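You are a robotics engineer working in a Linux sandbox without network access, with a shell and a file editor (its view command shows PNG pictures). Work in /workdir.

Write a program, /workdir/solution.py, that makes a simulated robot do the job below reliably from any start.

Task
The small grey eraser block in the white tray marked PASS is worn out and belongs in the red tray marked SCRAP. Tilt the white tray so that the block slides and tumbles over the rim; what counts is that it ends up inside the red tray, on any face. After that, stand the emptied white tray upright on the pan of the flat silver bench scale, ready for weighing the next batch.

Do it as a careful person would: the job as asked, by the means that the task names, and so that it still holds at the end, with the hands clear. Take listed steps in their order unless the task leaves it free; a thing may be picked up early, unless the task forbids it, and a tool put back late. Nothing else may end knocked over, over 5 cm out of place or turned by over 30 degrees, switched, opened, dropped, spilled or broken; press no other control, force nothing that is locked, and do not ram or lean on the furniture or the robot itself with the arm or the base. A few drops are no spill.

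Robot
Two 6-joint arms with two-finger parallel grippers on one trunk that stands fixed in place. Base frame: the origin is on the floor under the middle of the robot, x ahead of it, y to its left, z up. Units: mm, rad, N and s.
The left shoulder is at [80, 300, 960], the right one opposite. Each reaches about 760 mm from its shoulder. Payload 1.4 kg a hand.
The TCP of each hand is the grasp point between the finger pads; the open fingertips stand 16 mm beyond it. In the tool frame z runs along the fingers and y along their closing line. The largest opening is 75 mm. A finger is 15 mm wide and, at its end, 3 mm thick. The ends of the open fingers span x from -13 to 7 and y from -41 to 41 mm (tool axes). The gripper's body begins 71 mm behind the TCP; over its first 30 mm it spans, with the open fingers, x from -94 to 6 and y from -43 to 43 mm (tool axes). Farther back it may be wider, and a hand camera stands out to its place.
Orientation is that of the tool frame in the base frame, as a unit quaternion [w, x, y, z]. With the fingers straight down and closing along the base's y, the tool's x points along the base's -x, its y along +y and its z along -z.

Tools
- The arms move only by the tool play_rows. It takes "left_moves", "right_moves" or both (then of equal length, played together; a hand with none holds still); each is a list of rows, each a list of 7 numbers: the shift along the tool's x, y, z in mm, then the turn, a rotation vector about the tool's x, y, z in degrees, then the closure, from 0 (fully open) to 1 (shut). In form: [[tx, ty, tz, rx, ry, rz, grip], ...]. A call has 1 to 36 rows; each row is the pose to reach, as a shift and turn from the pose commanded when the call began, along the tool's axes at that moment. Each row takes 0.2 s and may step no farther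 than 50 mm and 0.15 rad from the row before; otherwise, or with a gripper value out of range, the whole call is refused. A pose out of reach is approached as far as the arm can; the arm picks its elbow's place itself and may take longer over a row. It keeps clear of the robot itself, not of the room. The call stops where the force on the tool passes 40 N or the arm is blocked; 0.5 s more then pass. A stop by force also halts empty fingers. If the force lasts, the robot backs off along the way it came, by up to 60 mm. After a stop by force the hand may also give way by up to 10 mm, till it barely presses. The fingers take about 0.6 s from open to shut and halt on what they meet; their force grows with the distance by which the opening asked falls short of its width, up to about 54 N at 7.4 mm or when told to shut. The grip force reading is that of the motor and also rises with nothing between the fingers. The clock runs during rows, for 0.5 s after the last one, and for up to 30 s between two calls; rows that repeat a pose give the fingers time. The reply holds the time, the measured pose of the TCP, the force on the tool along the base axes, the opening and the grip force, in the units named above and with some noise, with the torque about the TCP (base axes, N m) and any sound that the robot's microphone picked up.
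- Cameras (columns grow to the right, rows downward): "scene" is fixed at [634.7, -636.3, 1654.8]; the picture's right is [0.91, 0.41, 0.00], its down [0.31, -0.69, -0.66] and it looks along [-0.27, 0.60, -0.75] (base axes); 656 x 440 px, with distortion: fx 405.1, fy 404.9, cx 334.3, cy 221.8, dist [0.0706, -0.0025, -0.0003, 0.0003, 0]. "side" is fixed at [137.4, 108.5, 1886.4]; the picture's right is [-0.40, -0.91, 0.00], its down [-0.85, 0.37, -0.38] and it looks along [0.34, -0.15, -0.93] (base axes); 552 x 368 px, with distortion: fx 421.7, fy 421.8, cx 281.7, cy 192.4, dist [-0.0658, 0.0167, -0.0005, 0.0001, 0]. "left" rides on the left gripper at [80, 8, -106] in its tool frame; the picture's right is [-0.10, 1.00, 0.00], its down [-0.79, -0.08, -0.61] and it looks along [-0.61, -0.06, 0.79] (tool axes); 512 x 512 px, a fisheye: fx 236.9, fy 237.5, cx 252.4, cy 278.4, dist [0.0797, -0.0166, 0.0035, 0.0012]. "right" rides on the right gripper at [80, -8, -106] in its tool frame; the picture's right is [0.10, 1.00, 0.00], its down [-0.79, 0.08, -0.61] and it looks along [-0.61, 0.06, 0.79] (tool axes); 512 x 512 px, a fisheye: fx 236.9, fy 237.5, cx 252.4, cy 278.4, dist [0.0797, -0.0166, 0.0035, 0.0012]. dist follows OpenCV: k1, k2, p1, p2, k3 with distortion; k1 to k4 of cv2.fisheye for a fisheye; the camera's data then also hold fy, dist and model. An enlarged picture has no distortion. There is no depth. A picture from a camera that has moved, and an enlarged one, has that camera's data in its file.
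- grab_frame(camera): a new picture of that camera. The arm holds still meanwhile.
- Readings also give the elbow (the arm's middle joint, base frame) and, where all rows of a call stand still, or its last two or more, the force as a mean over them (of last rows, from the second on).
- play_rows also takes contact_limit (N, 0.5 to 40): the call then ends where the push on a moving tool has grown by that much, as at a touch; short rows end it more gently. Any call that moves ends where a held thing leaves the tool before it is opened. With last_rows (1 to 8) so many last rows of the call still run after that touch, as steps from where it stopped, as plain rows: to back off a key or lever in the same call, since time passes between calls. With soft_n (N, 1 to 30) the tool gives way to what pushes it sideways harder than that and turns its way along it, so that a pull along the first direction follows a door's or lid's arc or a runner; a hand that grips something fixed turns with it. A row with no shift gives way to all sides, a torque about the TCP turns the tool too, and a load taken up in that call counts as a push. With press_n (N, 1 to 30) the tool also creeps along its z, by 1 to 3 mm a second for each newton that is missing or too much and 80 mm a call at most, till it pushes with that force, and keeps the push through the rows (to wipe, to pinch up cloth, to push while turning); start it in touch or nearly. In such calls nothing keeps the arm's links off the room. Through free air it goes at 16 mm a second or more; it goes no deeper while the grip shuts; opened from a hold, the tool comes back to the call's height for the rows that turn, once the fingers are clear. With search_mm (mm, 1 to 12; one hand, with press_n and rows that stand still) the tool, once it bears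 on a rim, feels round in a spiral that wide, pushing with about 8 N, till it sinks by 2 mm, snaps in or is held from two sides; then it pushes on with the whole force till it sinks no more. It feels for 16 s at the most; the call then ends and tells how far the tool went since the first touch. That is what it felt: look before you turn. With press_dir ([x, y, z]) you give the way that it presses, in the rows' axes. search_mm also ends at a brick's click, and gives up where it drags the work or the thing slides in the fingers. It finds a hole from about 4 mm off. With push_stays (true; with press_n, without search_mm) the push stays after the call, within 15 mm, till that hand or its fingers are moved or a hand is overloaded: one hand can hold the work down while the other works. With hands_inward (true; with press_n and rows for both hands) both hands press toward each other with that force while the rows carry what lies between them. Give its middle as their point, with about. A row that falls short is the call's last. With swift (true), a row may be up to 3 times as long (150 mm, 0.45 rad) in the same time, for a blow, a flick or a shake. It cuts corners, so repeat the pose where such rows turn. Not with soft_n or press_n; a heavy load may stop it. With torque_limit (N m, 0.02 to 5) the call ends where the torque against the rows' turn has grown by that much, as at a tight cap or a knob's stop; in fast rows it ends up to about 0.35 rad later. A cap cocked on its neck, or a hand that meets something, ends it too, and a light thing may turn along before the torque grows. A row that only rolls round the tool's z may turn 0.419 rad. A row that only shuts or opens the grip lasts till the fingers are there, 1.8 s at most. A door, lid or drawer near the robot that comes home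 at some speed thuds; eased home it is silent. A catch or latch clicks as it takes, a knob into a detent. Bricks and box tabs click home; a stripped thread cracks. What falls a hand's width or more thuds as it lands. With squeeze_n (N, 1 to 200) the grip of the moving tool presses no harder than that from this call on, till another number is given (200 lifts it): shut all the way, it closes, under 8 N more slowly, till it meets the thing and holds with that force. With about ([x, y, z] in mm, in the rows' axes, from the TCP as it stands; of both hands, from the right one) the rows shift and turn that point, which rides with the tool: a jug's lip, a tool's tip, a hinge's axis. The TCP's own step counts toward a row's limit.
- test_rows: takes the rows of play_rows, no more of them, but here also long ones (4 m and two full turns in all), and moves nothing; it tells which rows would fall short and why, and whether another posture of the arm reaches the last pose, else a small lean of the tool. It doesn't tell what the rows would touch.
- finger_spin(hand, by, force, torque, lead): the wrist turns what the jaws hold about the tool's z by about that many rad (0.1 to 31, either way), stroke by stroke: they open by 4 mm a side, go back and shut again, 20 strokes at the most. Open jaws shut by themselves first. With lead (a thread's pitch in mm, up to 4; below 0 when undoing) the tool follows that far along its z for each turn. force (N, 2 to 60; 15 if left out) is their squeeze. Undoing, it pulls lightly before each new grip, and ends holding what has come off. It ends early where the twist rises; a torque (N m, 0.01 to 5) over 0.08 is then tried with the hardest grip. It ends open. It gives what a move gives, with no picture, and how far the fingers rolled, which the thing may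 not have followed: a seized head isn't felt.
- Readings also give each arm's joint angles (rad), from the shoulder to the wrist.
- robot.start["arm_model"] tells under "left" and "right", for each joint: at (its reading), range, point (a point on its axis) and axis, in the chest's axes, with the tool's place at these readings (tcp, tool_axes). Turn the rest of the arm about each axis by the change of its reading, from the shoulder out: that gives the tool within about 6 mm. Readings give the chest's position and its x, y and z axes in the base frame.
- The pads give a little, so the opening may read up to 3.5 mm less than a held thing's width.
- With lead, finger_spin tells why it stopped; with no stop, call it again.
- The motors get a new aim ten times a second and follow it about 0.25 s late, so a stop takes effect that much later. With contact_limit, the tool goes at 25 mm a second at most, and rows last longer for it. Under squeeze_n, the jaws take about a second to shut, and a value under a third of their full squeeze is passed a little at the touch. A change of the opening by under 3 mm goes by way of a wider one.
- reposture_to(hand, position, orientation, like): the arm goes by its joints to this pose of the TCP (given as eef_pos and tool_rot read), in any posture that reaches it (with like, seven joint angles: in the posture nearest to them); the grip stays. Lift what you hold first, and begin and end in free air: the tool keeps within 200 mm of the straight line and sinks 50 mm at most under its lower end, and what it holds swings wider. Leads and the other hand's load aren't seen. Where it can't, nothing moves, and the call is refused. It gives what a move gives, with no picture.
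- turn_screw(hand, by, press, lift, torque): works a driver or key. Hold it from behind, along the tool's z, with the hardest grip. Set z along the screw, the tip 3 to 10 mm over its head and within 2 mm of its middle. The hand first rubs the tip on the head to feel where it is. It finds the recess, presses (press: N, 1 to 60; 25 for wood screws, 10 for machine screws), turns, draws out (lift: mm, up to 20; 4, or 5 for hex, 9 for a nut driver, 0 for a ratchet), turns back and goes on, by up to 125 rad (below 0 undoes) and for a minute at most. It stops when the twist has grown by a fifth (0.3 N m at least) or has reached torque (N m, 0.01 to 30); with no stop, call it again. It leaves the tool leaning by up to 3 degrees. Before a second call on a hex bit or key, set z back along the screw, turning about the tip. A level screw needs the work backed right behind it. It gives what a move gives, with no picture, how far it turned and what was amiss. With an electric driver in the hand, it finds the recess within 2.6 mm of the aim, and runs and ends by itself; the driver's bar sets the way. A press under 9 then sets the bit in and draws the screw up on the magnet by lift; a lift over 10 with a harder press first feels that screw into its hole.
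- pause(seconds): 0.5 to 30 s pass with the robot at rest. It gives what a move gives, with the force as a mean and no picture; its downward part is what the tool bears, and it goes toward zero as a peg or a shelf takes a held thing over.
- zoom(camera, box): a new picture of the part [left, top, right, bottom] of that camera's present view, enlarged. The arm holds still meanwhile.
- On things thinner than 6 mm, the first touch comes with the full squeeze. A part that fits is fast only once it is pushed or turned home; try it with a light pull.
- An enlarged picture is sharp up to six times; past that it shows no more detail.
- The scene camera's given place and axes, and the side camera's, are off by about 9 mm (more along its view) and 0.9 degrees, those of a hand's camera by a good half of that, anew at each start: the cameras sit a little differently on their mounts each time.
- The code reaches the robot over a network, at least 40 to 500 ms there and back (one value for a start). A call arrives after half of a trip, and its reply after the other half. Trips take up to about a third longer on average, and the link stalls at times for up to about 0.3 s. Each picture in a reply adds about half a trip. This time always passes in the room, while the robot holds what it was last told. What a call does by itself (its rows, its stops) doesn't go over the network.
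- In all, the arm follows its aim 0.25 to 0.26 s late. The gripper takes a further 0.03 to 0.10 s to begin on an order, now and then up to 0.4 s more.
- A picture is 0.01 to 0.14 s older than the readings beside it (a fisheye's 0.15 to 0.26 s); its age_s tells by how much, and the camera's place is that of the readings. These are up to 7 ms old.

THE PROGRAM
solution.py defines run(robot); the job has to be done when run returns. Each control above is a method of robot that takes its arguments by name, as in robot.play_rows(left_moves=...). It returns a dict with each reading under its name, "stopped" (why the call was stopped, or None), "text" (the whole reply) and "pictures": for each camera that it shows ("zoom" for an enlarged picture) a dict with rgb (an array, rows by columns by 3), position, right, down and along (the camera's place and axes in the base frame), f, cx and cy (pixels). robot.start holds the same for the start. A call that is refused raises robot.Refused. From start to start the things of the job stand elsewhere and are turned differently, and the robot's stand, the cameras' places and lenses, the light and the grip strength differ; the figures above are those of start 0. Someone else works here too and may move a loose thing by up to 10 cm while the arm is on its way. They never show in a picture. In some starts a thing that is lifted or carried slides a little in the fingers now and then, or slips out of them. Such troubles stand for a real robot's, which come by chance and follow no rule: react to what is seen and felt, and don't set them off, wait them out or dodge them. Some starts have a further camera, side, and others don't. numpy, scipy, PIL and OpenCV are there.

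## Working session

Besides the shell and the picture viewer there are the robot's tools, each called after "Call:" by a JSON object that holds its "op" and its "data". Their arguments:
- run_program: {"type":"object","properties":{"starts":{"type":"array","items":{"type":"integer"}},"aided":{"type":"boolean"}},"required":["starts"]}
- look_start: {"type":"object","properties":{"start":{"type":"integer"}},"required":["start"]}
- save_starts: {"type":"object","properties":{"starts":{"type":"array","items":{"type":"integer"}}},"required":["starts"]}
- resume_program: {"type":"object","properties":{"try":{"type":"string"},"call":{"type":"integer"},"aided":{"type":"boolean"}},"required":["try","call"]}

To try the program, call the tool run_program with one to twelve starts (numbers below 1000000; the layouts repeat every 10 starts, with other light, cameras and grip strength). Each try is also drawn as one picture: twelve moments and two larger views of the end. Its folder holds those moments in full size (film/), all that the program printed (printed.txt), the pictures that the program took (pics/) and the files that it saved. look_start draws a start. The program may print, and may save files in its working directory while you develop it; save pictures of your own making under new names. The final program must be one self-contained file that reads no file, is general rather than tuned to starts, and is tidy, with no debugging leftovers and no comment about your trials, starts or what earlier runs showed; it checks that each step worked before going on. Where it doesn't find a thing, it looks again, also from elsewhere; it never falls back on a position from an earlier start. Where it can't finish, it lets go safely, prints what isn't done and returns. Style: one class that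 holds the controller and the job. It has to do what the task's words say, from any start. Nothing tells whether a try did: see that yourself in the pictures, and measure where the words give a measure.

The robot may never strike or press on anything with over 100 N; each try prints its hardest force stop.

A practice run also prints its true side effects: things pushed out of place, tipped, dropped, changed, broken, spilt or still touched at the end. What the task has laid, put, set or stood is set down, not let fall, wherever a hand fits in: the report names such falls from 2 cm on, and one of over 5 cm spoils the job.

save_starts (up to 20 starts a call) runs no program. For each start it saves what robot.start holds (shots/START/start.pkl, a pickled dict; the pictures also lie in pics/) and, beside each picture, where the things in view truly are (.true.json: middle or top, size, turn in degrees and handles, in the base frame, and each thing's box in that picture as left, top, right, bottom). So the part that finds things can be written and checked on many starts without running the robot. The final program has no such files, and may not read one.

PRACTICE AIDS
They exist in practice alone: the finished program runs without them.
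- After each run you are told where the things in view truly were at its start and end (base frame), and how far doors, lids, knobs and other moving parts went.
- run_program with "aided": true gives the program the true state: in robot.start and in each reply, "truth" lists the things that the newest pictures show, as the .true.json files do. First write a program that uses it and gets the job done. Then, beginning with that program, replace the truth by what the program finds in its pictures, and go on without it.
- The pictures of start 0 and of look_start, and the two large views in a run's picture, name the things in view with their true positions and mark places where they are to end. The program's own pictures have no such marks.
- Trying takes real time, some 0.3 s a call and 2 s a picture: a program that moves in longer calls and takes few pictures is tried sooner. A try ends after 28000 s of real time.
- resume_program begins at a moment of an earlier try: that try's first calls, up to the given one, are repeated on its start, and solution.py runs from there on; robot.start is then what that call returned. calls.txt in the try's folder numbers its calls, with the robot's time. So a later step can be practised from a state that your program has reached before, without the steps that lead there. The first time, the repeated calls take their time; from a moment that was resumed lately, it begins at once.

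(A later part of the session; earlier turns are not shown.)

View /workdir/runs/025_start148/film.png

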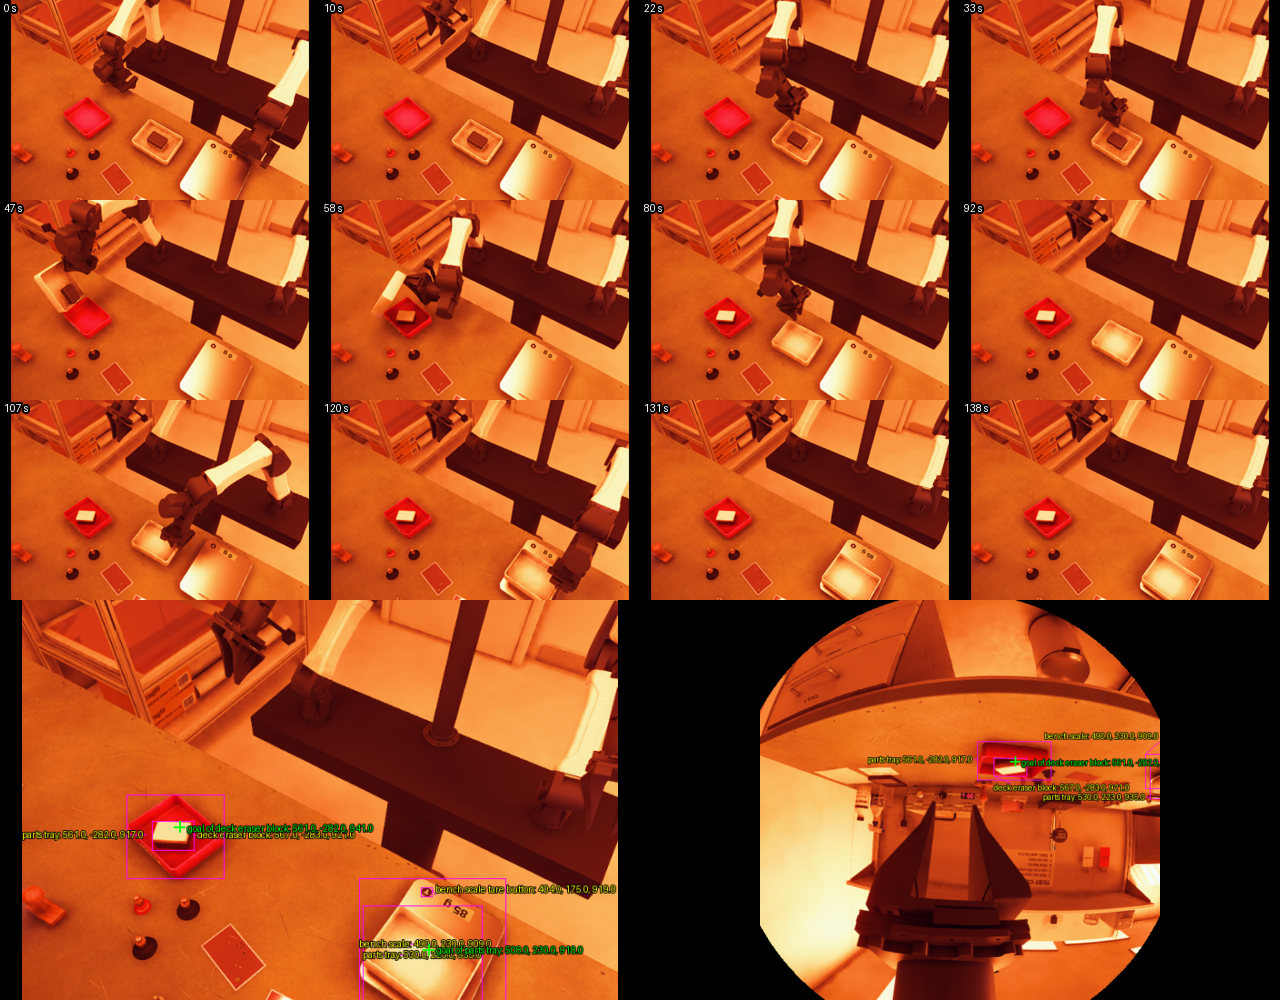

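```bash
cd /workdir && for s in 136 138 139 140 146 147 154; do echo == $s; ls runs/025_start$s/pics | grep -E 'png' | tr '\n' ' '; echo; done; head -40 runs/025_start138/calls.txt | cut -c1-170; cat /tmp/m.py; cat /tmp/p.py
```

```text
== 136
000_left.png 000_right.png 000_scene.png 000_side.png 004_scene.png 005_zoom.png 006_zoom.png 007_zoom.png 011_right.png 014_right.png 019_right.png 022_right.png 024_right.png 027_right.png 037_right.png 049_scene.png 050_zoom.png 051_zoom.png 052_zoom.png 056_left.png 061_left.png 065_scene.png 066_zoom.png 067_zoom.png 068_zoom.png 071_right.png 075_right.png 081_right.png 086_right.png 087_zoom.png 089_right.png 100_scene.png 101_zoom.png 102_zoom.png 103_zoom.png 
== 138
000_left.png 000_right.png 000_scene.png 000_side.png 006_scene.png 007_zoom.png 008_zoom.png 009_zoom.png 013_right.png 016_right.png 022_right.png 025_right.png 028_right.png 030_right.png 041_right.png 053_scene.png 054_zoom.png 055_zoom.png 056_zoom.png 059_left.png 064_left.png 068_scene.png 069_zoom.png 070_zoom.png 071_zoom.png 074_left.png 078_left.png 083_left.png 086_left.png 087_zoom.png 090_left.png 100_scene.png 101_zoom.png 102_zoom.png 103_zoom.png 
== 139
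000_left.png 000_right.png 000_scene.png 000_side.png 004_scene.png 005_zoom.png 006_zoom.png 007_zoom.png 011_right.png 014_right.png 020_right.png 023_right.png 026_right.png 028_right.png 029_zoom.png 039_right.png 048_scene.png 049_zoom.png 050_zoom.png 051_zoom.png 054_left.png 059_left.png 063_scene.png 064_zoom.png 065_zoom.png 066_zoom.png 069_left.png 074_left.png 080_left.png 085_left.png 086_zoom.png 088_left.png 098_scene.png 099_zoom.png 100_zoom.png 101_zoom.png 
== 140
000_left.png 000_right.png 000_scene.png 000_side.png 006_scene.png 007_zoom.png 008_zoom.png 009_zoom.png 013_right.png 018_right.png 025_right.png 028_right.png 031_right.png 033_right.png 043_right.png 051_scene.png 052_zoom.png 053_zoom.png 054_zoom.png 057_left.png 061_left.png 065_scene.png 066_zoom.png 067_zoom.png 068_zoom.png 071_left.png 076_left.png 083_left.png 088_left.png 089_zoom.png 091_left.png 099_scene.png 100_zoom.png 101_zoom.png 102_zoom.png 
== 146
000_left.png 000_right.png 000_scene.png 000_side.png 004_scene.png 005_zoom.png 006_zoom.png 007_zoom.png 011_right.png 014_right.png 020_right.png 023_right.png 025_right.png 026_zoom.png 029_right.png 038_right.png 047_scene.png 048_zoom.png 049_zoom.png 050_zoom.png 054_left.png 059_left.png 063_scene.png 064_zoom.png 065_zoom.png 066_zoom.png 069_right.png 074_right.png 080_right.png 084_right.png 085_zoom.png 087_right.png 097_scene.png 098_zoom.png 099_zoom.png 100_zoom.png 
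== 147
000_left.png 000_right.png 000_scene.png 000_side.png 006_scene.png 007_zoom.png 008_zoom.png 009_zoom.png 013_right.png 016_right.png 022_right.png 025_right.png 028_right.png 030_right.png 040_right.png 050_scene.png 051_zoom.png 052_zoom.png 053_zoom.png 057_left.png 061_left.png 065_scene.png 066_zoom.png 067_zoom.png 068_zoom.png 071_left.png 075_left.png 081_left.png 086_left.png 087_zoom.png 089_left.png 097_scene.png 098_zoom.png 099_zoom.png 100_zoom.png 
== 154
000_left.png 000_right.png 000_scene.png 000_side.png 007_scene.png 008_zoom.png 009_zoom.png 010_zoom.png 014_left.png 019_left.png 027_left.png 033_left.png 042_scene.png 043_zoom.png 044_zoom.png 045_zoom.png 049_right.png 052_right.png 058_right.png 061_right.png 064_right.png 066_right.png 077_right.png 086_scene.png 087_zoom.png 088_zoom.png 089_zoom.png 092_left.png 097_left.png 101_scene.png 102_zoom.png 103_zoom.png 104_zoom.png 107_left.png 111_left.png 116_left.png 121_left.png 122_zoom.png 124_left.png 133_scene.png 134_zoom.png 135_zoom.png 136_zoom.png 
1 2.0 s play_rows
2 4.6 s play_rows
3 6.7 s play_rows
4 9.3 s play_rows
5 9.4 s grab_frame
6 11.6 s zoom
7 13.0 s zoom
8 15.2 s zoom
9 20.5 s play_rows
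10 20.6 s grab_frame
11 23.8 s play_rows
12 24.6 s play_rows
13 24.7 s grab_frame
14 27.9 s play_rows
15 28.8 s play_rows
16 30.2 s play_rows
17 31.4 s play_rows
18 31.6 s grab_frame
19 37.3 s play_rows
20 37.4 s grab_frame
21 42.3 s play_rows
22 42.5 s grab_frame
23 45.1 s play_rows
24 45.2 s grab_frame
25 46.9 s play_rows
26 47.7 s play_rows
27 53.2 s play_rows
28 55.0 s play_rows
29 62.8 s play_rows
30 66.1 s play_rows
31 67.1 s play_rows
32 67.2 s grab_frame
33 68.2 s play_rows
34 69.0 s play_rows
35 69.8 s play_rows
36 71.2 s play_rows
37 72.3 s play_rows
38 73.7 s play_rows
39 75.1 s play_rows
40 80.0 s play_rows
import sys,cv2
sys.path.insert(0,'/workdir/dev'); from pics import sheet
fs=sys.argv[2:]
sheet([cv2.imread(f)[...,::-1].copy() for f in fs],'/tmp/a.png',cols=int(sys.argv[1]),w=500,labels=[f[-20:] for f in fs])
import sys
a=sys.argv[1:]; sys.argv=['x']
exec(open('/workdir/dev/view.py').read().split("if __name__")[0])
import re
L=load(a[0])['log']; E=[e for e in L if e['kind']=='pic' and float(a[1])<=e['t']<=float(a[2]) and re.search(a[3],e['cam']+(' zoom ' if e['zoom'] else ' full ')+e['where'])]
print(len(E)); E=E[:20]
sheet([e['pic']['rgb'] for e in E],'/tmp/a.png',cols=4,w=480,labels=[f"{e['t']} {e['cam']} {e['where'][:40]}" for e in E])
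```

```bash
cd /workdir && python3 - <<'E'
import cv2,numpy as np
P={136:(49,65),138:(53,68),139:(48,63),140:(51,65),146:(47,63),147:(50,65),154:(86,101)}
rows=[]
for s,(a,b) in P.items():
    A,B=(cv2.imread(f'runs/025_start{s}/pics/{i:03d}_scene.png') for i in (a,b))
    d=cv2.absdiff(cv2.GaussianBlur(A,(0,0),1),cv2.GaussianBlur(B,(0,0),1)).max(2)
    print(s,(d>25).sum())
    im=cv2.addWeighted(A,.5,B,.5,0); im[d>25]=(0,255,0)
    im=cv2.resize(im,(480,int(480*im.shape[0]/im.shape[1]))); im=cv2.copyMakeBorder(im,0,max(0,370-im.shape[0]),0,0,cv2.BORDER_CONSTANT)[:370]
    cv2.putText(im,str(s),(5,20),0,.7,(255,255,255),2); rows.append(im)
rows.append(rows[0]*0)
cv2.imwrite('/tmp/a.png',np.vstack([np.hstack(rows[:4]),np.hstack(rows[4:])]))
E
```

```text
136 11313
138 9951
139 9067
140 10576
146 12403
147 11982
154 6389
```

View /tmp/a.png

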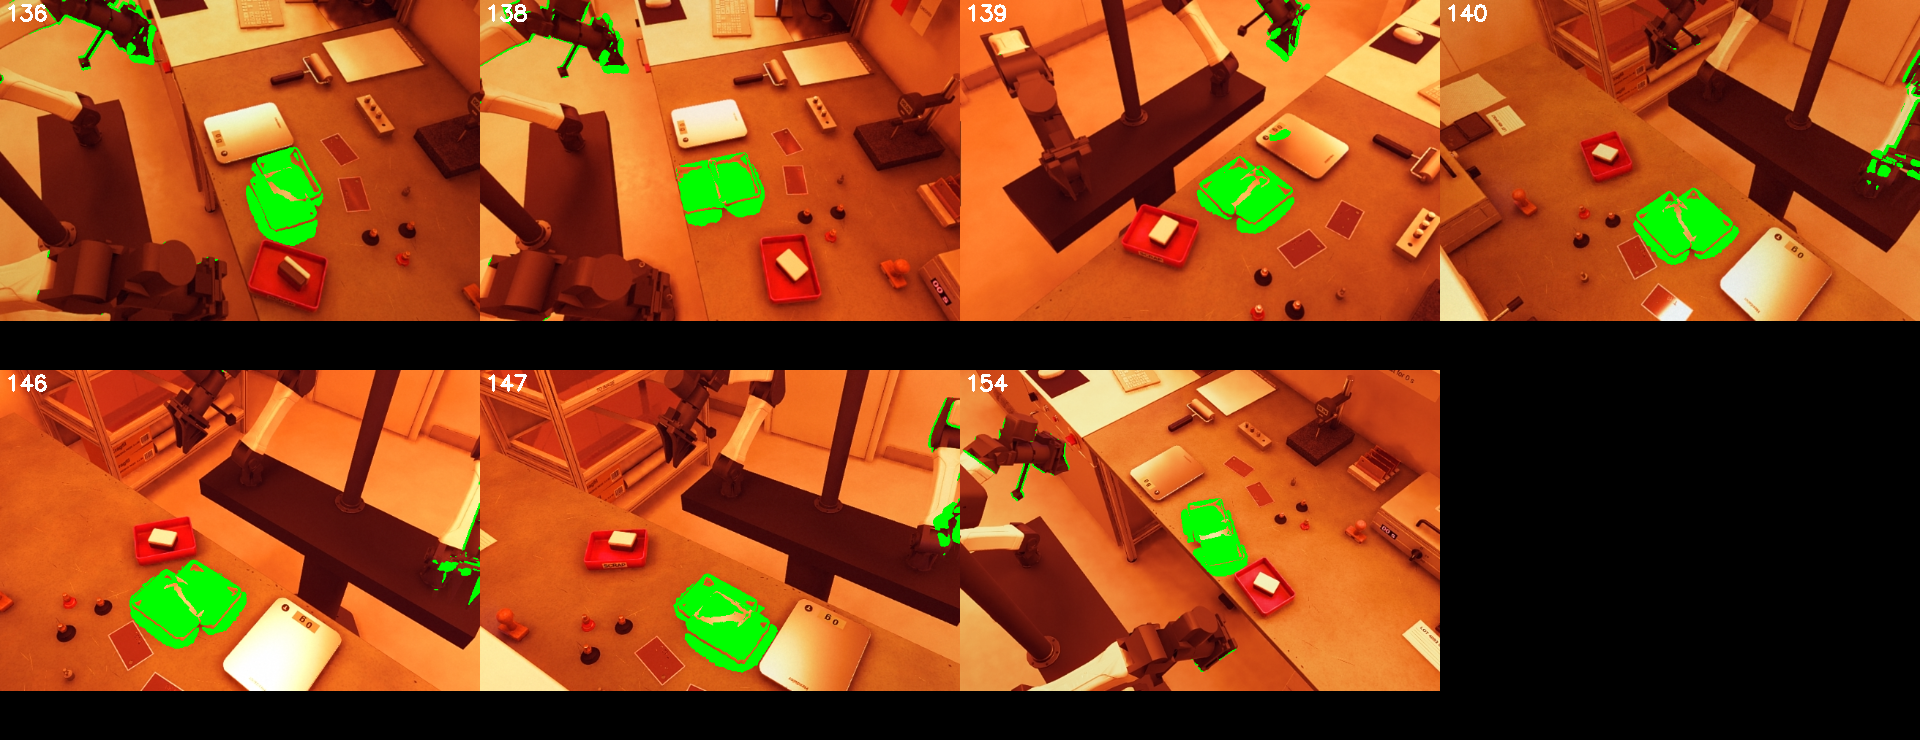

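```bash
cd /workdir && ls runs/025_start148/pics | grep png | tr '\n' ' '; cd runs/025_start148/pics; python3 /tmp/m.py 4 $(ls *.png | tail -12)
```

```text
000_left.png 000_right.png 000_scene.png 000_side.png 006_scene.png 007_zoom.png 008_zoom.png 009_zoom.png 013_right.png 018_right.png 024_right.png 027_right.png 030_right.png 032_right.png 043_right.png 053_scene.png 054_zoom.png 055_zoom.png 056_zoom.png 059_left.png 064_left.png 071_left.png 076_left.png 077_zoom.png 080_left.png 088_scene.png 089_zoom.png 090_zoom.png 091_zoom.png 
```

View /tmp/a.png

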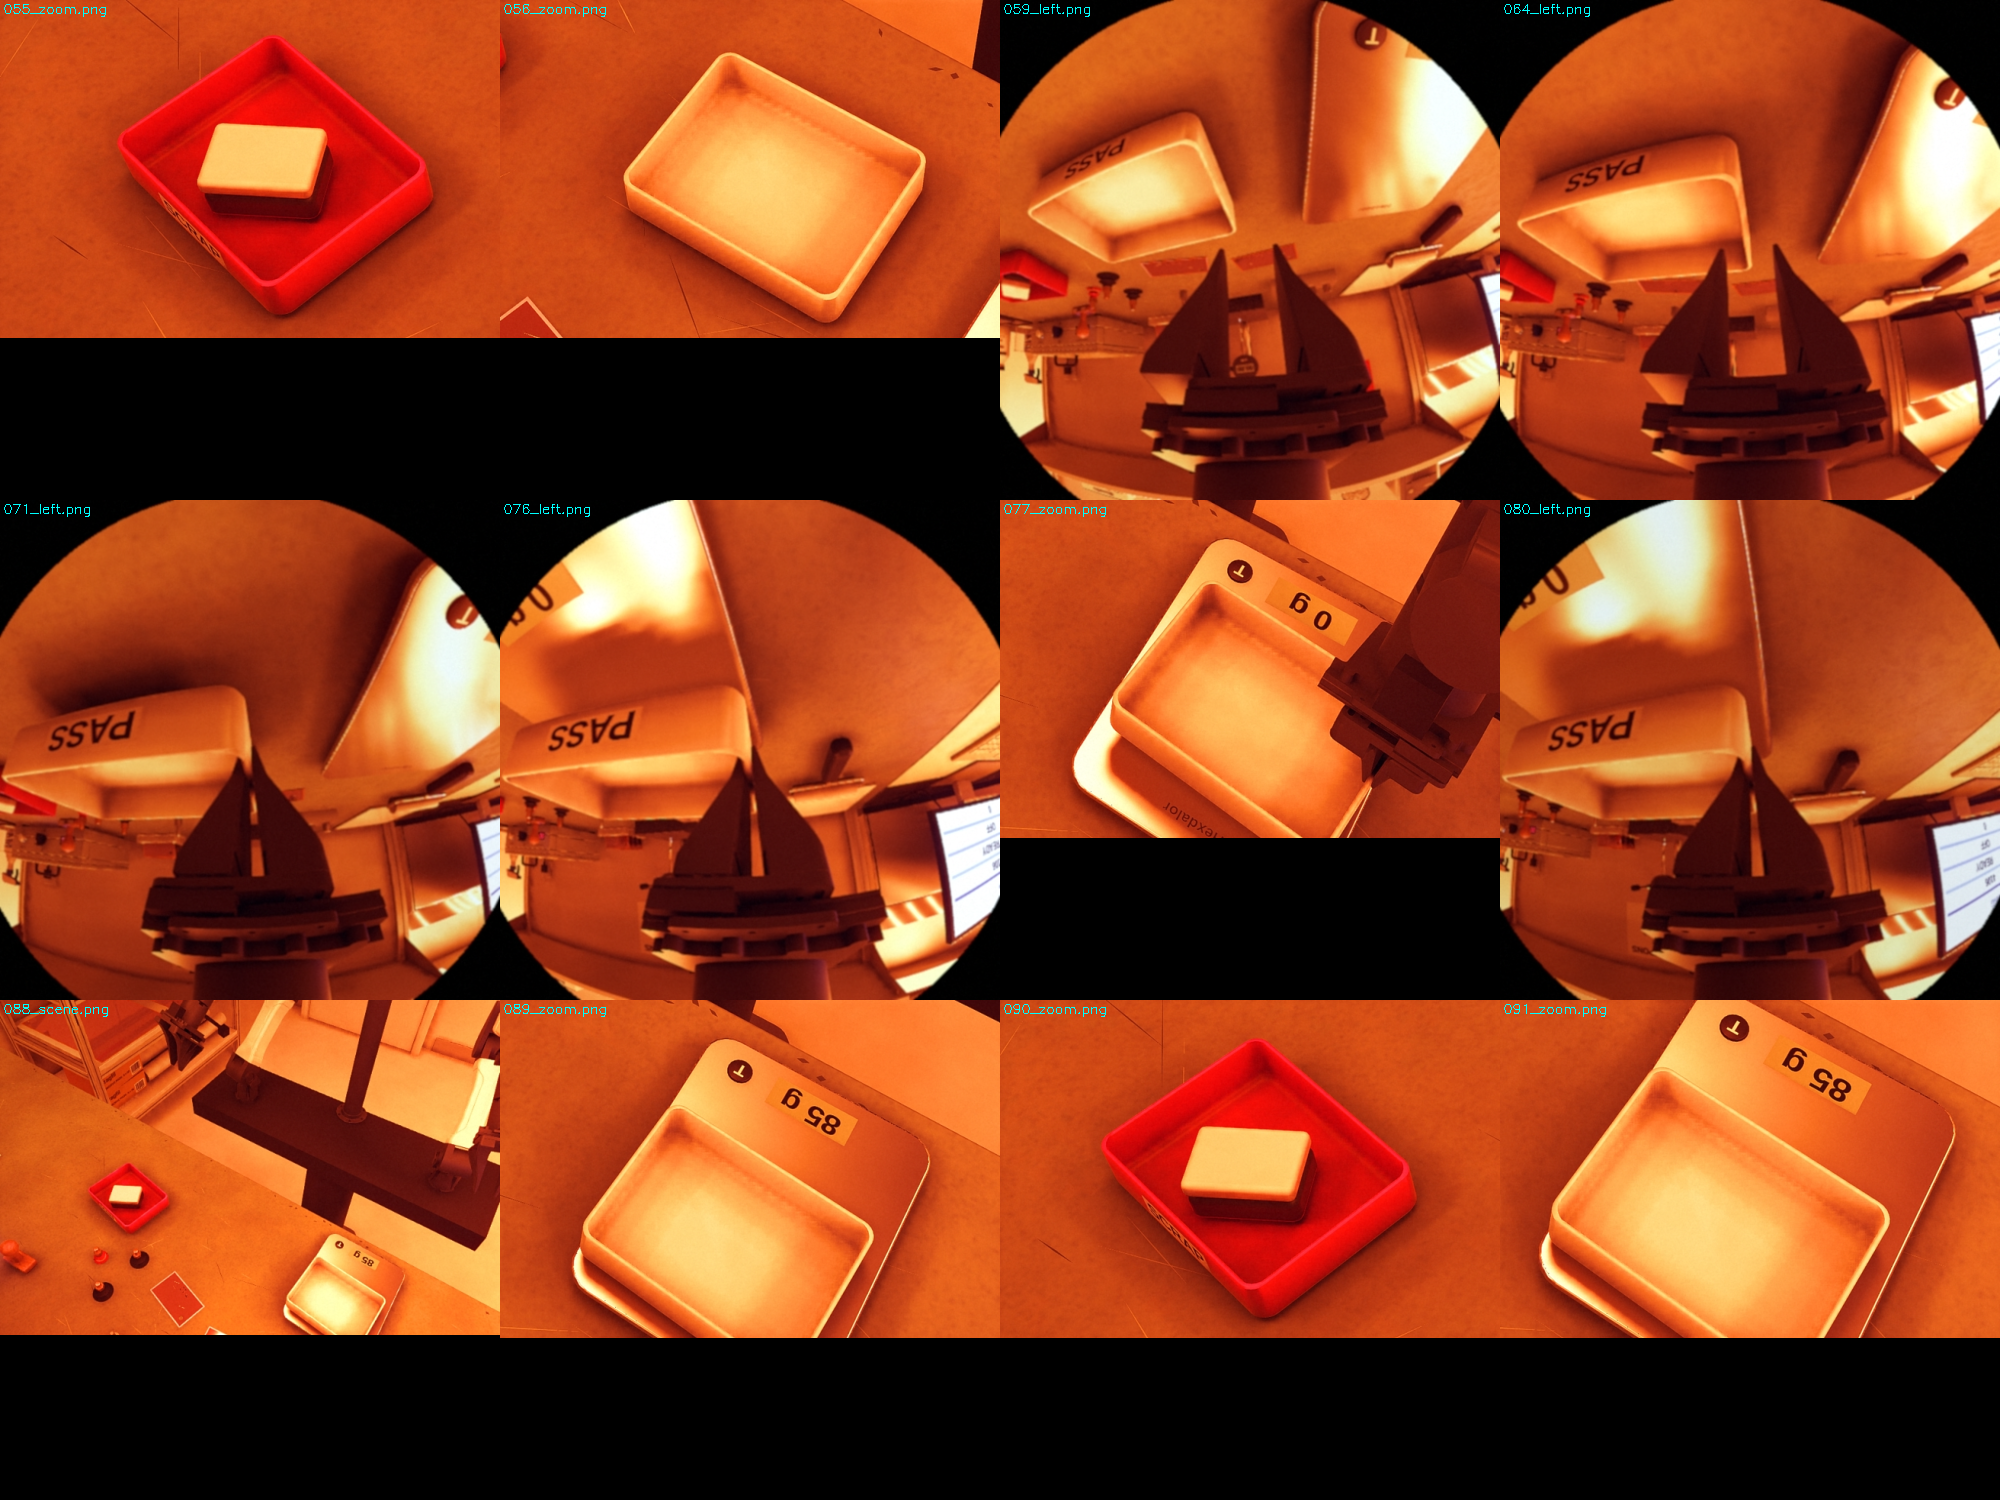

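Call:
{"op": "run_program", "data": {"starts": [149,150,152,153,155,156,158,159,160,164,165,167]}}

```text
start 149: the program ran to its end; ended at 186 s after 104 calls; force stops 0; side effects: none; picture: runs/026_start149/film.png
truly, at the start (base frame, mm): deck eraser block middle [450.0, 0.0, 921.0], turned -90.0 degrees; parts tray middle [379.0, -252.0, 917.0], turned 25.0 degrees; parts tray middle [450.0, 0.0, 917.0], turned -90.0 degrees; bench scale pan top [458.0, 230.0, 918.0], turned -90.0 degrees; bench scale tare button middle [354.0, 175.0, 919.0], slid to -0.0 (shut 0.0, open 2.0); bench scale middle [440.0, 230.0, 909.0], turned -90.0 degrees; dust roller middle [660.0, 399.0, 912.0], turned -90.0 degrees; test coupon middle [660.0, 100.0, 901.0], turned -82.0 degrees
truly, at the end (base frame, mm): deck eraser block middle [375.0, -248.0, 921.0], turned 125.0 degrees; parts tray middle [378.0, -252.0, 917.0], turned 25.0 degrees; parts tray middle [460.0, 233.0, 935.0], turned -90.0 degrees; bench scale pan top [458.0, 230.0, 918.0], turned -90.0 degrees; bench scale tare button middle [354.0, 175.0, 919.0], slid to -0.0 (shut 0.0, open 2.0); bench scale middle [440.0, 230.0, 909.0], turned -90.0 degrees; dust roller middle [660.0, 399.0, 912.0], turned -90.0 degrees; suction cup middle [610.0, -160.0, 920.0], turned 10.0 degrees; torn suction cup middle [650.0, -230.0, 920.0], turned 10.0 degrees
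truly, parts that move: bench scale tare button slides from 0 (shut) to 2 (open) mm: -0 at the start, -0 to -0 on the way, -0 at the end; gauge lever turns from 0 (shut) to 70 (open) degrees: -0 at the start, -0 to -0 on the way, -0 at the end; dust roller drum turns from 0 (shut) to 360 (open) degrees: -0 at the start, -0 to -0 on the way, -0 at the end
Trouble: the white tray was moved.
Trouble: stopped in row 13 (left hand): the held thing left the tool; the commanded pose is now the measured one.
Done.

start 150: the program ran to its end; ended at 156 s after 80 calls; force stops 0; side effects: none; picture: runs/026_start150/film.png
truly, at the start (base frame, mm): deck eraser block middle [500.0, 50.0, 921.0], turned -90.0 degrees; parts tray middle [542.0, -292.0, 917.0], turned -110.0 degrees; parts tray middle [500.0, 50.0, 917.0], turned -90.0 degrees; bench scale pan top [508.0, 280.0, 918.0], turned -90.0 degrees; bench scale tare button middle [404.0, 225.0, 919.0], slid to -0.0 (shut 0.0, open 2.0); bench scale middle [490.0, 280.0, 909.0], turned -90.0 degrees; suction cup middle [660.0, -110.0, 920.0], turned 10.0 degrees; torn suction cup middle [700.0, -180.0, 920.0], turned 10.0 degrees; dust roller middle [710.0, 449.0, 912.0], turned -90.0 degrees; test coupon middle [710.0, 150.0, 901.0], turned -82.0 degrees
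truly, at the end (base frame, mm): deck eraser block middle [548.0, -293.0, 921.0], turned 117.0 degrees; parts tray middle [541.0, -293.0, 917.0], turned -109.0 degrees; parts tray middle [513.0, 278.0, 935.0], turned -90.0 degrees; bench scale pan top [508.0, 280.0, 918.0], turned -90.0 degrees; bench scale tare button middle [404.0, 225.0, 919.0], slid to -0.0 (shut 0.0, open 2.0); bench scale middle [490.0, 280.0, 909.0], turned -90.0 degrees
truly, parts that move: bench scale tare button slides from 0 (shut) to 2 (open) mm: -0 at the start, -0 to -0 on the way, -0 at the end; exposure timer turns from 0 (shut) to 180 (open) degrees: 0 at the start, 0 to 0 on the way, 0 at the end; exposure box start button slides from 0 (shut) to 4 (open) mm: -0 at the start, -0 to -0 on the way, -0 at the end; dust roller drum turns from 0 (shut) to 360 (open) degrees: -0 at the start, -0 to -0 on the way, -0 at the end; number pad ok key slides from 0 (shut) to 2 (open) mm: -0 at the start, -0 to -0 on the way, -0 at the end; number pad clear key slides from 0 (shut) to 2 (open) mm: -0 at the start, -0 to -0 on the way, -0 at the end
Trouble: the white tray was moved.
Done.

start 152: the program ran to its end; ended at 175 s after 86 calls; force stops 0; side effects: none; picture: runs/026_start152/film.png
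truly, at the start (base frame, mm): deck eraser block middle [500.0, 0.0, 921.0], turned -90.0 degrees; parts tray middle [602.0, -306.0, 917.0], turned -96.0 degrees; parts tray middle [500.0, 0.0, 917.0], turned -90.0 degrees; bench scale pan top [508.0, 230.0, 918.0], turned -90.0 degrees; bench scale tare button middle [404.0, 175.0, 919.0], slid to -0.0 (shut 0.0, open 2.0); bench scale middle [490.0, 230.0, 909.0], turned -90.0 degrees; suction cup middle [660.0, -160.0, 920.0], turned 10.0 degrees; torn suction cup middle [700.0, -230.0, 920.0], turned 10.0 degrees; dust roller middle [710.0, 399.0, 912.0], turned -90.0 degrees; main switch middle [347.0, 699.0, 800.0], turned to 90.0 degrees (shut 0.0, open 90.0)
truly, at the end (base frame, mm): deck eraser block middle [611.0, -305.0, 921.0], turned 114.0 degrees; parts tray middle [602.0, -305.0, 917.0], turned -96.0 degrees; parts tray middle [503.0, 232.0, 935.0], turned -88.0 degrees; bench scale pan top [508.0, 230.0, 918.0], turned -90.0 degrees; bench scale tare button middle [404.0, 175.0, 919.0], slid to -0.0 (shut 0.0, open 2.0); bench scale middle [490.0, 230.0, 909.0], turned -90.0 degrees
truly, parts that move: bench scale tare button slides from 0 (shut) to 2 (open) mm: -0 at the start, -0 to -0 on the way, -0 at the end; main switch turns from 0 (shut) to 90 (open) degrees: 90 at the start, 90 to 90 on the way, 90 at the end; exposure timer turns from 0 (shut) to 180 (open) degrees: 0 at the start, 0 to 0 on the way, 0 at the end; exposure box start button slides from 0 (shut) to 4 (open) mm: -0 at the start, -0 to -0 on the way, -0 at the end; exposure box lid turns from 0 (shut) to 100 (open) degrees: -0 at the start, -0 to -0 on the way, -0 at the end; dust roller drum turns from 0 (shut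) to 360 (open) degrees: -0 at the start, -0 to -0 on the way, -0 at the end; number pad ok key slides from 0 (shut) to 2 (open) mm: -0 at the start, -0 to -0 on the way, -0 at the end; number pad clear key slides from 0 (shut) to 2 (open) mm: -0 at the start, -0 to -0 on the way, -0 at the end
Trouble: the white tray was moved.
Done.

start 153: the program ran to its end; ended at 139 s after 71 calls; force stops 0; side effects: none; picture: runs/026_start153/film.png
truly, at the start (base frame, mm): deck eraser block middle [500.0, 0.0, 921.0], turned -90.0 degrees; parts tray middle [486.0, -238.0, 917.0], turned 121.0 degrees; parts tray middle [500.0, 0.0, 917.0], turned -90.0 degrees; bench scale pan top [508.0, 230.0, 918.0], turned -90.0 degrees; bench scale tare button middle [404.0, 175.0, 919.0], slid to -0.0 (shut 0.0, open 2.0); bench scale middle [490.0, 230.0, 909.0], turned -90.0 degrees; suction cup middle [660.0, -160.0, 920.0], turned 10.0 degrees; torn suction cup middle [700.0, -230.0, 920.0], turned 10.0 degrees; dust roller middle [710.0, 399.0, 912.0], turned -90.0 degrees; main switch middle [347.0, 699.0, 800.0], turned to 90.0 degrees (shut 0.0, open 90.0)
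truly, at the end (base frame, mm): deck eraser block middle [489.0, -237.0, 921.0], turned 117.0 degrees; parts tray middle [486.0, -238.0, 917.0], turned 121.0 degrees; parts tray middle [512.0, 230.0, 935.0], turned -90.0 degrees; bench scale pan top [508.0, 230.0, 918.0], turned -90.0 degrees; bench scale tare button middle [404.0, 175.0, 919.0], slid to -0.0 (shut 0.0, open 2.0); bench scale middle [490.0, 230.0, 909.0], turned -90.0 degrees
truly, parts that move: bench scale tare button slides from 0 (shut) to 2 (open) mm: -0 at the start, -0 to -0 on the way, -0 at the end; main switch turns from 0 (shut) to 90 (open) degrees: 90 at the start, 90 to 90 on the way, 90 at the end; exposure timer turns from 0 (shut) to 180 (open) degrees: 0 at the start, 0 to 0 on the way, 0 at the end; dust roller drum turns from 0 (shut) to 360 (open) degrees: -0 at the start, -0 to -0 on the way, -0 at the end; number pad ok key slides from 0 (shut) to 2 (open) mm: -0 at the start, -0 to -0 on the way, -0 at the end; number pad clear key slides from 0 (shut) to 2 (open) mm: -0 at the start, -0 to -0 on the way, -0 at the end
Done.

start 155: the program ran to its end; ended at 125 s after 62 calls; force stops 0; side effects: none; picture: runs/026_start155/film.png
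truly, at the start (base frame, mm): deck eraser block middle [500.0, -100.0, 921.0], turned -90.0 degrees; parts tray middle [484.0, -443.0, 917.0], turned 68.0 degrees; parts tray middle [500.0, -100.0, 917.0], turned -90.0 degrees; bench scale pan top [508.0, 130.0, 918.0], turned -90.0 degrees; bench scale tare button middle [404.0, 75.0, 919.0], slid to -0.0 (shut 0.0, open 2.0); bench scale middle [490.0, 130.0, 909.0], turned -90.0 degrees; main switch middle [347.0, 599.0, 800.0], turned to 90.0 degrees (shut 0.0, open 90.0); suction cup middle [660.0, -260.0, 920.0], turned 10.0 degrees; dust roller middle [710.0, 299.0, 912.0], turned -90.0 degrees; torn suction cup middle [700.0, -330.0, 920.0], turned 10.0 degrees; test coupon middle [680.0, -140.0, 901.0], turned -104.0 degrees; suction cup middle [750.0, -270.0, 920.0], turned 10.0 degrees
truly, at the end (base frame, mm): deck eraser block middle [484.0, -443.0, 921.0], turned 99.0 degrees; parts tray middle [483.0, -443.0, 917.0], turned 68.0 degrees; parts tray middle [504.0, 134.0, 935.0], turned -91.0 degrees; bench scale pan top [508.0, 130.0, 918.0], turned -90.0 degrees; bench scale tare button middle [404.0, 75.0, 919.0], slid to -0.0 (shut 0.0, open 2.0); bench scale middle [490.0, 130.0, 909.0], turned -90.0 degrees; main switch middle [347.0, 599.0, 800.0], turned to 90.0 degrees (shut 0.0, open 90.0); suction cup middle [660.0, -260.0, 920.0], turned 10.0 degrees
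truly, parts that move: bench scale tare button slides from 0 (shut) to 2 (open) mm: -0 at the start, -0 to -0 on the way, -0 at the end; main switch turns from 0 (shut) to 90 (open) degrees: 90 at the start, 90 to 90 on the way, 90 at the end; exposure timer turns from 0 (shut) to 180 (open) degrees: 0 at the start, 0 to 0 on the way, 0 at the end; gauge lever turns from 0 (shut) to 70 (open) degrees: -0 at the start, -0 to -0 on the way, -0 at the end; dust roller drum turns from 0 (shut) to 360 (open) degrees: -0 at the start, -0 to -0 on the way, -0 at the end
Trouble: stopped in row 8 (right hand): the held thing left the tool; the commanded pose is now the measured one.
Done.

start 156: the program ran to its end; ended at 115 s after 66 calls; force stops 0; side effects: none; picture: runs/026_start156/film.png
truly, at the start (base frame, mm): deck eraser block middle [500.0, -100.0, 921.0], turned -90.0 degrees; parts tray middle [439.0, -288.0, 917.0], turned -37.0 degrees; parts tray middle [500.0, -100.0, 917.0], turned -90.0 degrees; bench scale pan top [508.0, 130.0, 918.0], turned -90.0 degrees; bench scale tare button middle [404.0, 75.0, 919.0], slid to -0.0 (shut 0.0, open 2.0); bench scale middle [490.0, 130.0, 909.0], turned -90.0 degrees; main switch middle [347.0, 599.0, 800.0], turned to 90.0 degrees (shut 0.0, open 90.0); dust roller middle [710.0, 299.0, 912.0], turned -90.0 degrees
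truly, at the end (base frame, mm): deck eraser block middle [457.0, -264.0, 926.0], turned 141.0 degrees; parts tray middle [438.0, -288.0, 917.0], turned -37.0 degrees; parts tray middle [510.0, 130.0, 935.0], turned -90.0 degrees; bench scale pan top [508.0, 130.0, 918.0], turned -90.0 degrees; bench scale tare button middle [404.0, 75.0, 919.0], slid to -0.0 (shut 0.0, open 2.0); bench scale middle [490.0, 130.0, 909.0], turned -90.0 degrees; suction cup middle [660.0, -260.0, 920.0], turned 10.0 degrees
truly, parts that move: bench scale tare button slides from 0 (shut) to 2 (open) mm: -0 at the start, -0 to -0 on the way, -0 at the end; main switch turns from 0 (shut) to 90 (open) degrees: 90 at the start, 90 to 90 on the way, 90 at the end; dust roller drum turns from 0 (shut) to 360 (open) degrees: -0 at the start, -0 to -0 on the way, -0 at the end; number pad ok key slides from 0 (shut) to 2 (open) mm: -0 at the start, -0 to -0 on the way, -0 at the end
Done.

start 158: the program ran to its end; ended at 122 s after 70 calls; force stops 0; side effects: none; picture: runs/026_start158/film.png
truly, at the start (base frame, mm): deck eraser block middle [500.0, 0.0, 921.0], turned -90.0 degrees; parts tray middle [562.0, -283.0, 917.0], turned 81.0 degrees; parts tray middle [500.0, 0.0, 917.0], turned -90.0 degrees; bench scale pan top [508.0, 230.0, 918.0], turned -90.0 degrees; bench scale tare button middle [404.0, 175.0, 919.0], slid to -0.0 (shut 0.0, open 2.0); bench scale middle [490.0, 230.0, 909.0], turned -90.0 degrees; suction cup middle [660.0, -160.0, 920.0], turned 10.0 degrees; torn suction cup middle [700.0, -230.0, 920.0], turned 10.0 degrees; dust roller middle [710.0, 399.0, 912.0], turned -90.0 degrees; main switch middle [347.0, 699.0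, 800.0], turned to 90.0 degrees (shut 0.0, open 90.0)
truly, at the end (base frame, mm): deck eraser block middle [560.0, -289.0, 921.0], turned 113.0 degrees; parts tray middle [561.0, -282.0, 917.0], turned 81.0 degrees; parts tray middle [512.0, 223.0, 935.0], turned -96.0 degrees; bench scale pan top [508.0, 230.0, 918.0], turned -90.0 degrees; bench scale tare button middle [404.0, 175.0, 919.0], slid to -0.0 (shut 0.0, open 2.0); bench scale middle [490.0, 230.0, 909.0], turned -90.0 degrees
truly, parts that move: bench scale tare button slides from 0 (shut) to 2 (open) mm: -0 at the start, -0 to -0 on the way, -0 at the end; main switch turns from 0 (shut) to 90 (open) degrees: 90 at the start, 90 to 90 on the way, 90 at the end; exposure timer turns from 0 (shut) to 180 (open) degrees: 0 at the start, 0 to 0 on the way, 0 at the end; exposure box start button slides from 0 (shut) to 4 (open) mm: -0 at the start, -0 to -0 on the way, -0 at the end; dust roller drum turns from 0 (shut) to 360 (open) degrees: -0 at the start, -0 to -0 on the way, -0 at the end; number pad ok key slides from 0 (shut) to 2 (open) mm: -0 at the start, -0 to -0 on the way, -0 at the end; number pad clear key slides from 0 (shut) to 2 (open) mm: -0 at the start, -0 to -0 on the way, -0 at the end
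Done.

start 159: the program ran to its end; ended at 146 s after 70 calls; force stops 0; side effects: none; picture: runs/026_start159/film.png
truly, at the start (base frame, mm): deck eraser block middle [450.0, 0.0, 921.0], turned -90.0 degrees; parts tray middle [379.0, -252.0, 917.0], turned 25.0 degrees; parts tray middle [450.0, 0.0, 917.0], turned -90.0 degrees; bench scale pan top [458.0, 230.0, 918.0], turned -90.0 degrees; bench scale tare button middle [354.0, 175.0, 919.0], slid to -0.0 (shut 0.0, open 2.0); bench scale middle [440.0, 230.0, 909.0], turned -90.0 degrees; dust roller middle [660.0, 399.0, 912.0], turned -90.0 degrees; test coupon middle [660.0, 100.0, 901.0], turned -82.0 degrees
truly, at the end (base frame, mm): deck eraser block middle [384.0, -246.0, 921.0], turned 88.0 degrees; parts tray middle [378.0, -251.0, 917.0], turned 24.0 degrees; parts tray middle [461.0, 220.0, 935.0], turned -89.0 degrees; bench scale pan top [458.0, 230.0, 918.0], turned -90.0 degrees; bench scale tare button middle [354.0, 175.0, 919.0], slid to -0.0 (shut 0.0, open 2.0); bench scale middle [440.0, 230.0, 909.0], turned -90.0 degrees; dust roller middle [660.0, 399.0, 912.0], turned -90.0 degrees; suction cup middle [610.0, -160.0, 920.0], turned 10.0 degrees; torn suction cup middle [650.0, -230.0, 920.0], turned 10.0 degrees
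truly, parts that move: bench scale tare button slides from 0 (shut) to 2 (open) mm: -0 at the start, -0 to -0 on the way, -0 at the end; main switch turns from 0 (shut) to 90 (open) degrees: 90 at the start, 90 to 90 on the way, 90 at the end; gauge lever turns from 0 (shut) to 70 (open) degrees: -0 at the start, -0 to -0 on the way, -0 at the end; dust roller drum turns from 0 (shut) to 360 (open) degrees: -0 at the start, -0 to -0 on the way, -0 at the end; number pad ok key slides from 0 (shut) to 2 (open) mm: -0 at the start, -0 to -0 on the way, -0 at the end
Done.

start 160: the program ran to its end; ended at 145 s after 73 calls; force stops 0; side effects: none; picture: runs/026_start160/film.png
truly, at the start (base frame, mm): deck eraser block middle [500.0, 50.0, 921.0], turned -90.0 degrees; parts tray middle [542.0, -292.0, 917.0], turned -110.0 degrees; parts tray middle [500.0, 50.0, 917.0], turned -90.0 degrees; bench scale pan top [508.0, 280.0, 918.0], turned -90.0 degrees; bench scale tare button middle [404.0, 225.0, 919.0], slid to -0.0 (shut 0.0, open 2.0); bench scale middle [490.0, 280.0, 909.0], turned -90.0 degrees; suction cup middle [660.0, -110.0, 920.0], turned 10.0 degrees; torn suction cup middle [700.0, -180.0, 920.0], turned 10.0 degrees; dust roller middle [710.0, 449.0, 912.0], turned -90.0 degrees; test coupon middle [710.0, 150.0, 901.0], turned -82.0 degrees
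truly, at the end (base frame, mm): deck eraser block middle [546.0, -309.0, 921.0], turned 77.0 degrees; parts tray middle [541.0, -291.0, 917.0], turned -110.0 degrees; parts tray middle [514.0, 279.0, 935.0], turned -90.0 degrees; bench scale pan top [508.0, 280.0, 918.0], turned -90.0 degrees; bench scale tare button middle [404.0, 225.0, 919.0], slid to -0.0 (shut 0.0, open 2.0); bench scale middle [490.0, 280.0, 909.0], turned -90.0 degrees
truly, parts that move: bench scale tare button slides from 0 (shut) to 2 (open) mm: -0 at the start, -0 to -0 on the way, -0 at the end; exposure timer turns from 0 (shut) to 180 (open) degrees: 0 at the start, 0 to 0 on the way, 0 at the end; exposure box start button slides from 0 (shut) to 4 (open) mm: -0 at the start, -0 to -0 on the way, -0 at the end; dust roller drum turns from 0 (shut) to 360 (open) degrees: -0 at the start, -0 to -0 on the way, -0 at the end; number pad ok key slides from 0 (shut) to 2 (open) mm: -0 at the start, -0 to -0 on the way, -0 at the end; number pad three key slides from 0 (shut) to 2 (open) mm: -0 at the start, -0 to -0 on the way, -0 at the end; number pad clear key slides from 0 (shut) to 2 (open) mm: -0 at the start, -0 to -0 on the way, -0 at the end
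Done.

start 164: the program ran to its end; ended at 170 s after 96 calls; force stops 0; side effects: none; picture: runs/026_start164/film.png
truly, at the start (base frame, mm): deck eraser block middle [600.0, 50.0, 921.0], turned -90.0 degrees; parts tray middle [540.0, -259.0, 917.0], turned 83.0 degrees; parts tray middle [600.0, 50.0, 917.0], turned -90.0 degrees; bench scale pan top [608.0, 280.0, 918.0], turned -90.0 degrees; bench scale tare button middle [504.0, 225.0, 919.0], slid to -0.0 (shut 0.0, open 2.0); bench scale middle [590.0, 280.0, 909.0], turned -90.0 degrees; dust roller middle [810.0, 449.0, 912.0], turned -90.0 degrees; test coupon middle [810.0, 150.0, 901.0], turned -82.0 degrees
truly, at the end (base frame, mm): deck eraser block middle [540.0, -264.0, 921.0], turned 116.0 degrees; parts tray middle [541.0, -260.0, 917.0], turned 82.0 degrees; parts tray middle [606.0, 277.0, 935.0], turned -90.0 degrees; bench scale pan top [608.0, 280.0, 918.0], turned -90.0 degrees; bench scale tare button middle [504.0, 225.0, 919.0], slid to -0.0 (shut 0.0, open 2.0); bench scale middle [590.0, 280.0, 909.0], turned -90.0 degrees
truly, parts that move: bench scale tare button slides from 0 (shut) to 2 (open) mm: -0 at the start, -0 to -0 on the way, -0 at the end; exposure timer turns from 0 (shut) to 180 (open) degrees: 0 at the start, 0 to 0 on the way, 0 at the end; dust roller drum turns from 0 (shut) to 360 (open) degrees: -0 at the start, -0 to -0 on the way, -0 at the end
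Done.

start 165: the program ran to its end; ended at 157 s after 89 calls; force stops 0; side effects: none; picture: runs/026_start165/film.png
truly, at the start (base frame, mm): deck eraser block middle [500.0, -100.0, 921.0], turned -90.0 degrees; parts tray middle [484.0, -443.0, 917.0], turned 68.0 degrees; parts tray middle [500.0, -100.0, 917.0], turned -90.0 degrees; bench scale pan top [508.0, 130.0, 918.0], turned -90.0 degrees; bench scale tare button middle [404.0, 75.0, 919.0], slid to -0.0 (shut 0.0, open 2.0); bench scale middle [490.0, 130.0, 909.0], turned -90.0 degrees; main switch middle [347.0, 599.0, 800.0], turned to 90.0 degrees (shut 0.0, open 90.0); suction cup middle [660.0, -260.0, 920.0], turned 10.0 degrees; dust roller middle [710.0, 299.0, 912.0], turned -90.0 degrees; torn suction cup middle [700.0, -330.0, 920.0], turned 10.0 degrees; test coupon middle [680.0, -140.0, 901.0], turned -104.0 degrees; suction cup middle [750.0, -270.0, 920.0], turned 10.0 degrees
truly, at the end (base frame, mm): deck eraser block middle [490.0, -445.0, 921.0], turned 98.0 degrees; parts tray middle [484.0, -443.0, 917.0], turned 68.0 degrees; parts tray middle [504.0, 128.0, 935.0], turned -90.0 degrees; bench scale pan top [508.0, 130.0, 918.0], turned -90.0 degrees; bench scale tare button middle [404.0, 75.0, 919.0], slid to -0.0 (shut 0.0, open 2.0); bench scale middle [490.0, 130.0, 909.0], turned -90.0 degrees; suction cup middle [660.0, -260.0, 920.0], turned 10.0 degrees
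truly, parts that move: bench scale tare button slides from 0 (shut) to 2 (open) mm: -0 at the start, -0 to -0 on the way, -0 at the end; main switch turns from 0 (shut) to 90 (open) degrees: 90 at the start, 90 to 90 on the way, 90 at the end; exposure timer turns from 0 (shut) to 180 (open) degrees: 0 at the start, 0 to 0 on the way, 0 at the end; dust roller drum turns from 0 (shut) to 360 (open) degrees: -0 at the start, -0 to -0 on the way, -0 at the end; number pad ok key slides from 0 (shut) to 2 (open) mm: -0 at the start, -0 to -0 on the way, -0 at the end
Trouble: stopped in row 11 (right hand): the held thing left the tool; the commanded pose is now the measured one.
Done.

start 167: the program ran to its end; ended at 149 s after 69 calls; force stops 0; side effects: none; picture: runs/026_start167/film.png
truly, at the start (base frame, mm): deck eraser block middle [500.0, -50.0, 921.0], turned -90.0 degrees; parts tray middle [497.0, -381.0, 917.0], turned 126.0 degrees; parts tray middle [500.0, -50.0, 917.0], turned -90.0 degrees; bench scale pan top [508.0, 180.0, 918.0], turned -90.0 degrees; bench scale tare button middle [404.0, 125.0, 919.0], slid to -0.0 (shut 0.0, open 2.0); bench scale middle [490.0, 180.0, 909.0], turned -90.0 degrees; main switch middle [347.0, 649.0, 800.0], turned to 90.0 degrees (shut 0.0, open 90.0); suction cup middle [660.0, -210.0, 920.0], turned 10.0 degrees; torn suction cup middle [700.0, -280.0, 920.0], turned 10.0 degrees; dust roller middle [710.0, 349.0, 912.0], turned -90.0 degrees; test coupon middle [680.0, -90.0, 901.0], turned -104.0 degrees
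truly, at the end (base frame, mm): deck eraser block middle [501.0, -383.0, 921.0], turned 103.0 degrees; parts tray middle [497.0, -380.0, 917.0], turned 126.0 degrees; parts tray middle [502.0, 178.0, 935.0], turned -89.0 degrees; bench scale pan top [508.0, 180.0, 918.0], turned -90.0 degrees; bench scale tare button middle [404.0, 125.0, 919.0], slid to -0.0 (shut 0.0, open 2.0); bench scale middle [490.0, 180.0, 909.0], turned -90.0 degrees; main switch middle [347.0, 649.0, 800.0], turned to 90.0 degrees (shut 0.0, open 90.0); suction cup middle [660.0, -210.0, 920.0], turned 10.0 degrees
truly, parts that move: bench scale tare button slides from 0 (shut) to 2 (open) mm: -0 at the start, -0 to -0 on the way, -0 at the end; main switch turns from 0 (shut) to 90 (open) degrees: 90 at the start, 90 to 90 on the way, 90 at the end; exposure timer turns from 0 (shut) to 180 (open) degrees: 0 at the start, 0 to 0 on the way, 0 at the end; dust roller drum turns from 0 (shut) to 360 (open) degrees: -0 at the start, -0 to -0 on the way, -0 at the end; number pad ok key slides from 0 (shut) to 2 (open) mm: -0 at the start, -0 to -0 on the way, -0 at the end; number pad clear key slides from 0 (shut) to 2 (open) mm: -0 at the start, -0 to -0 on the way, -0 at the end
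Done.
```

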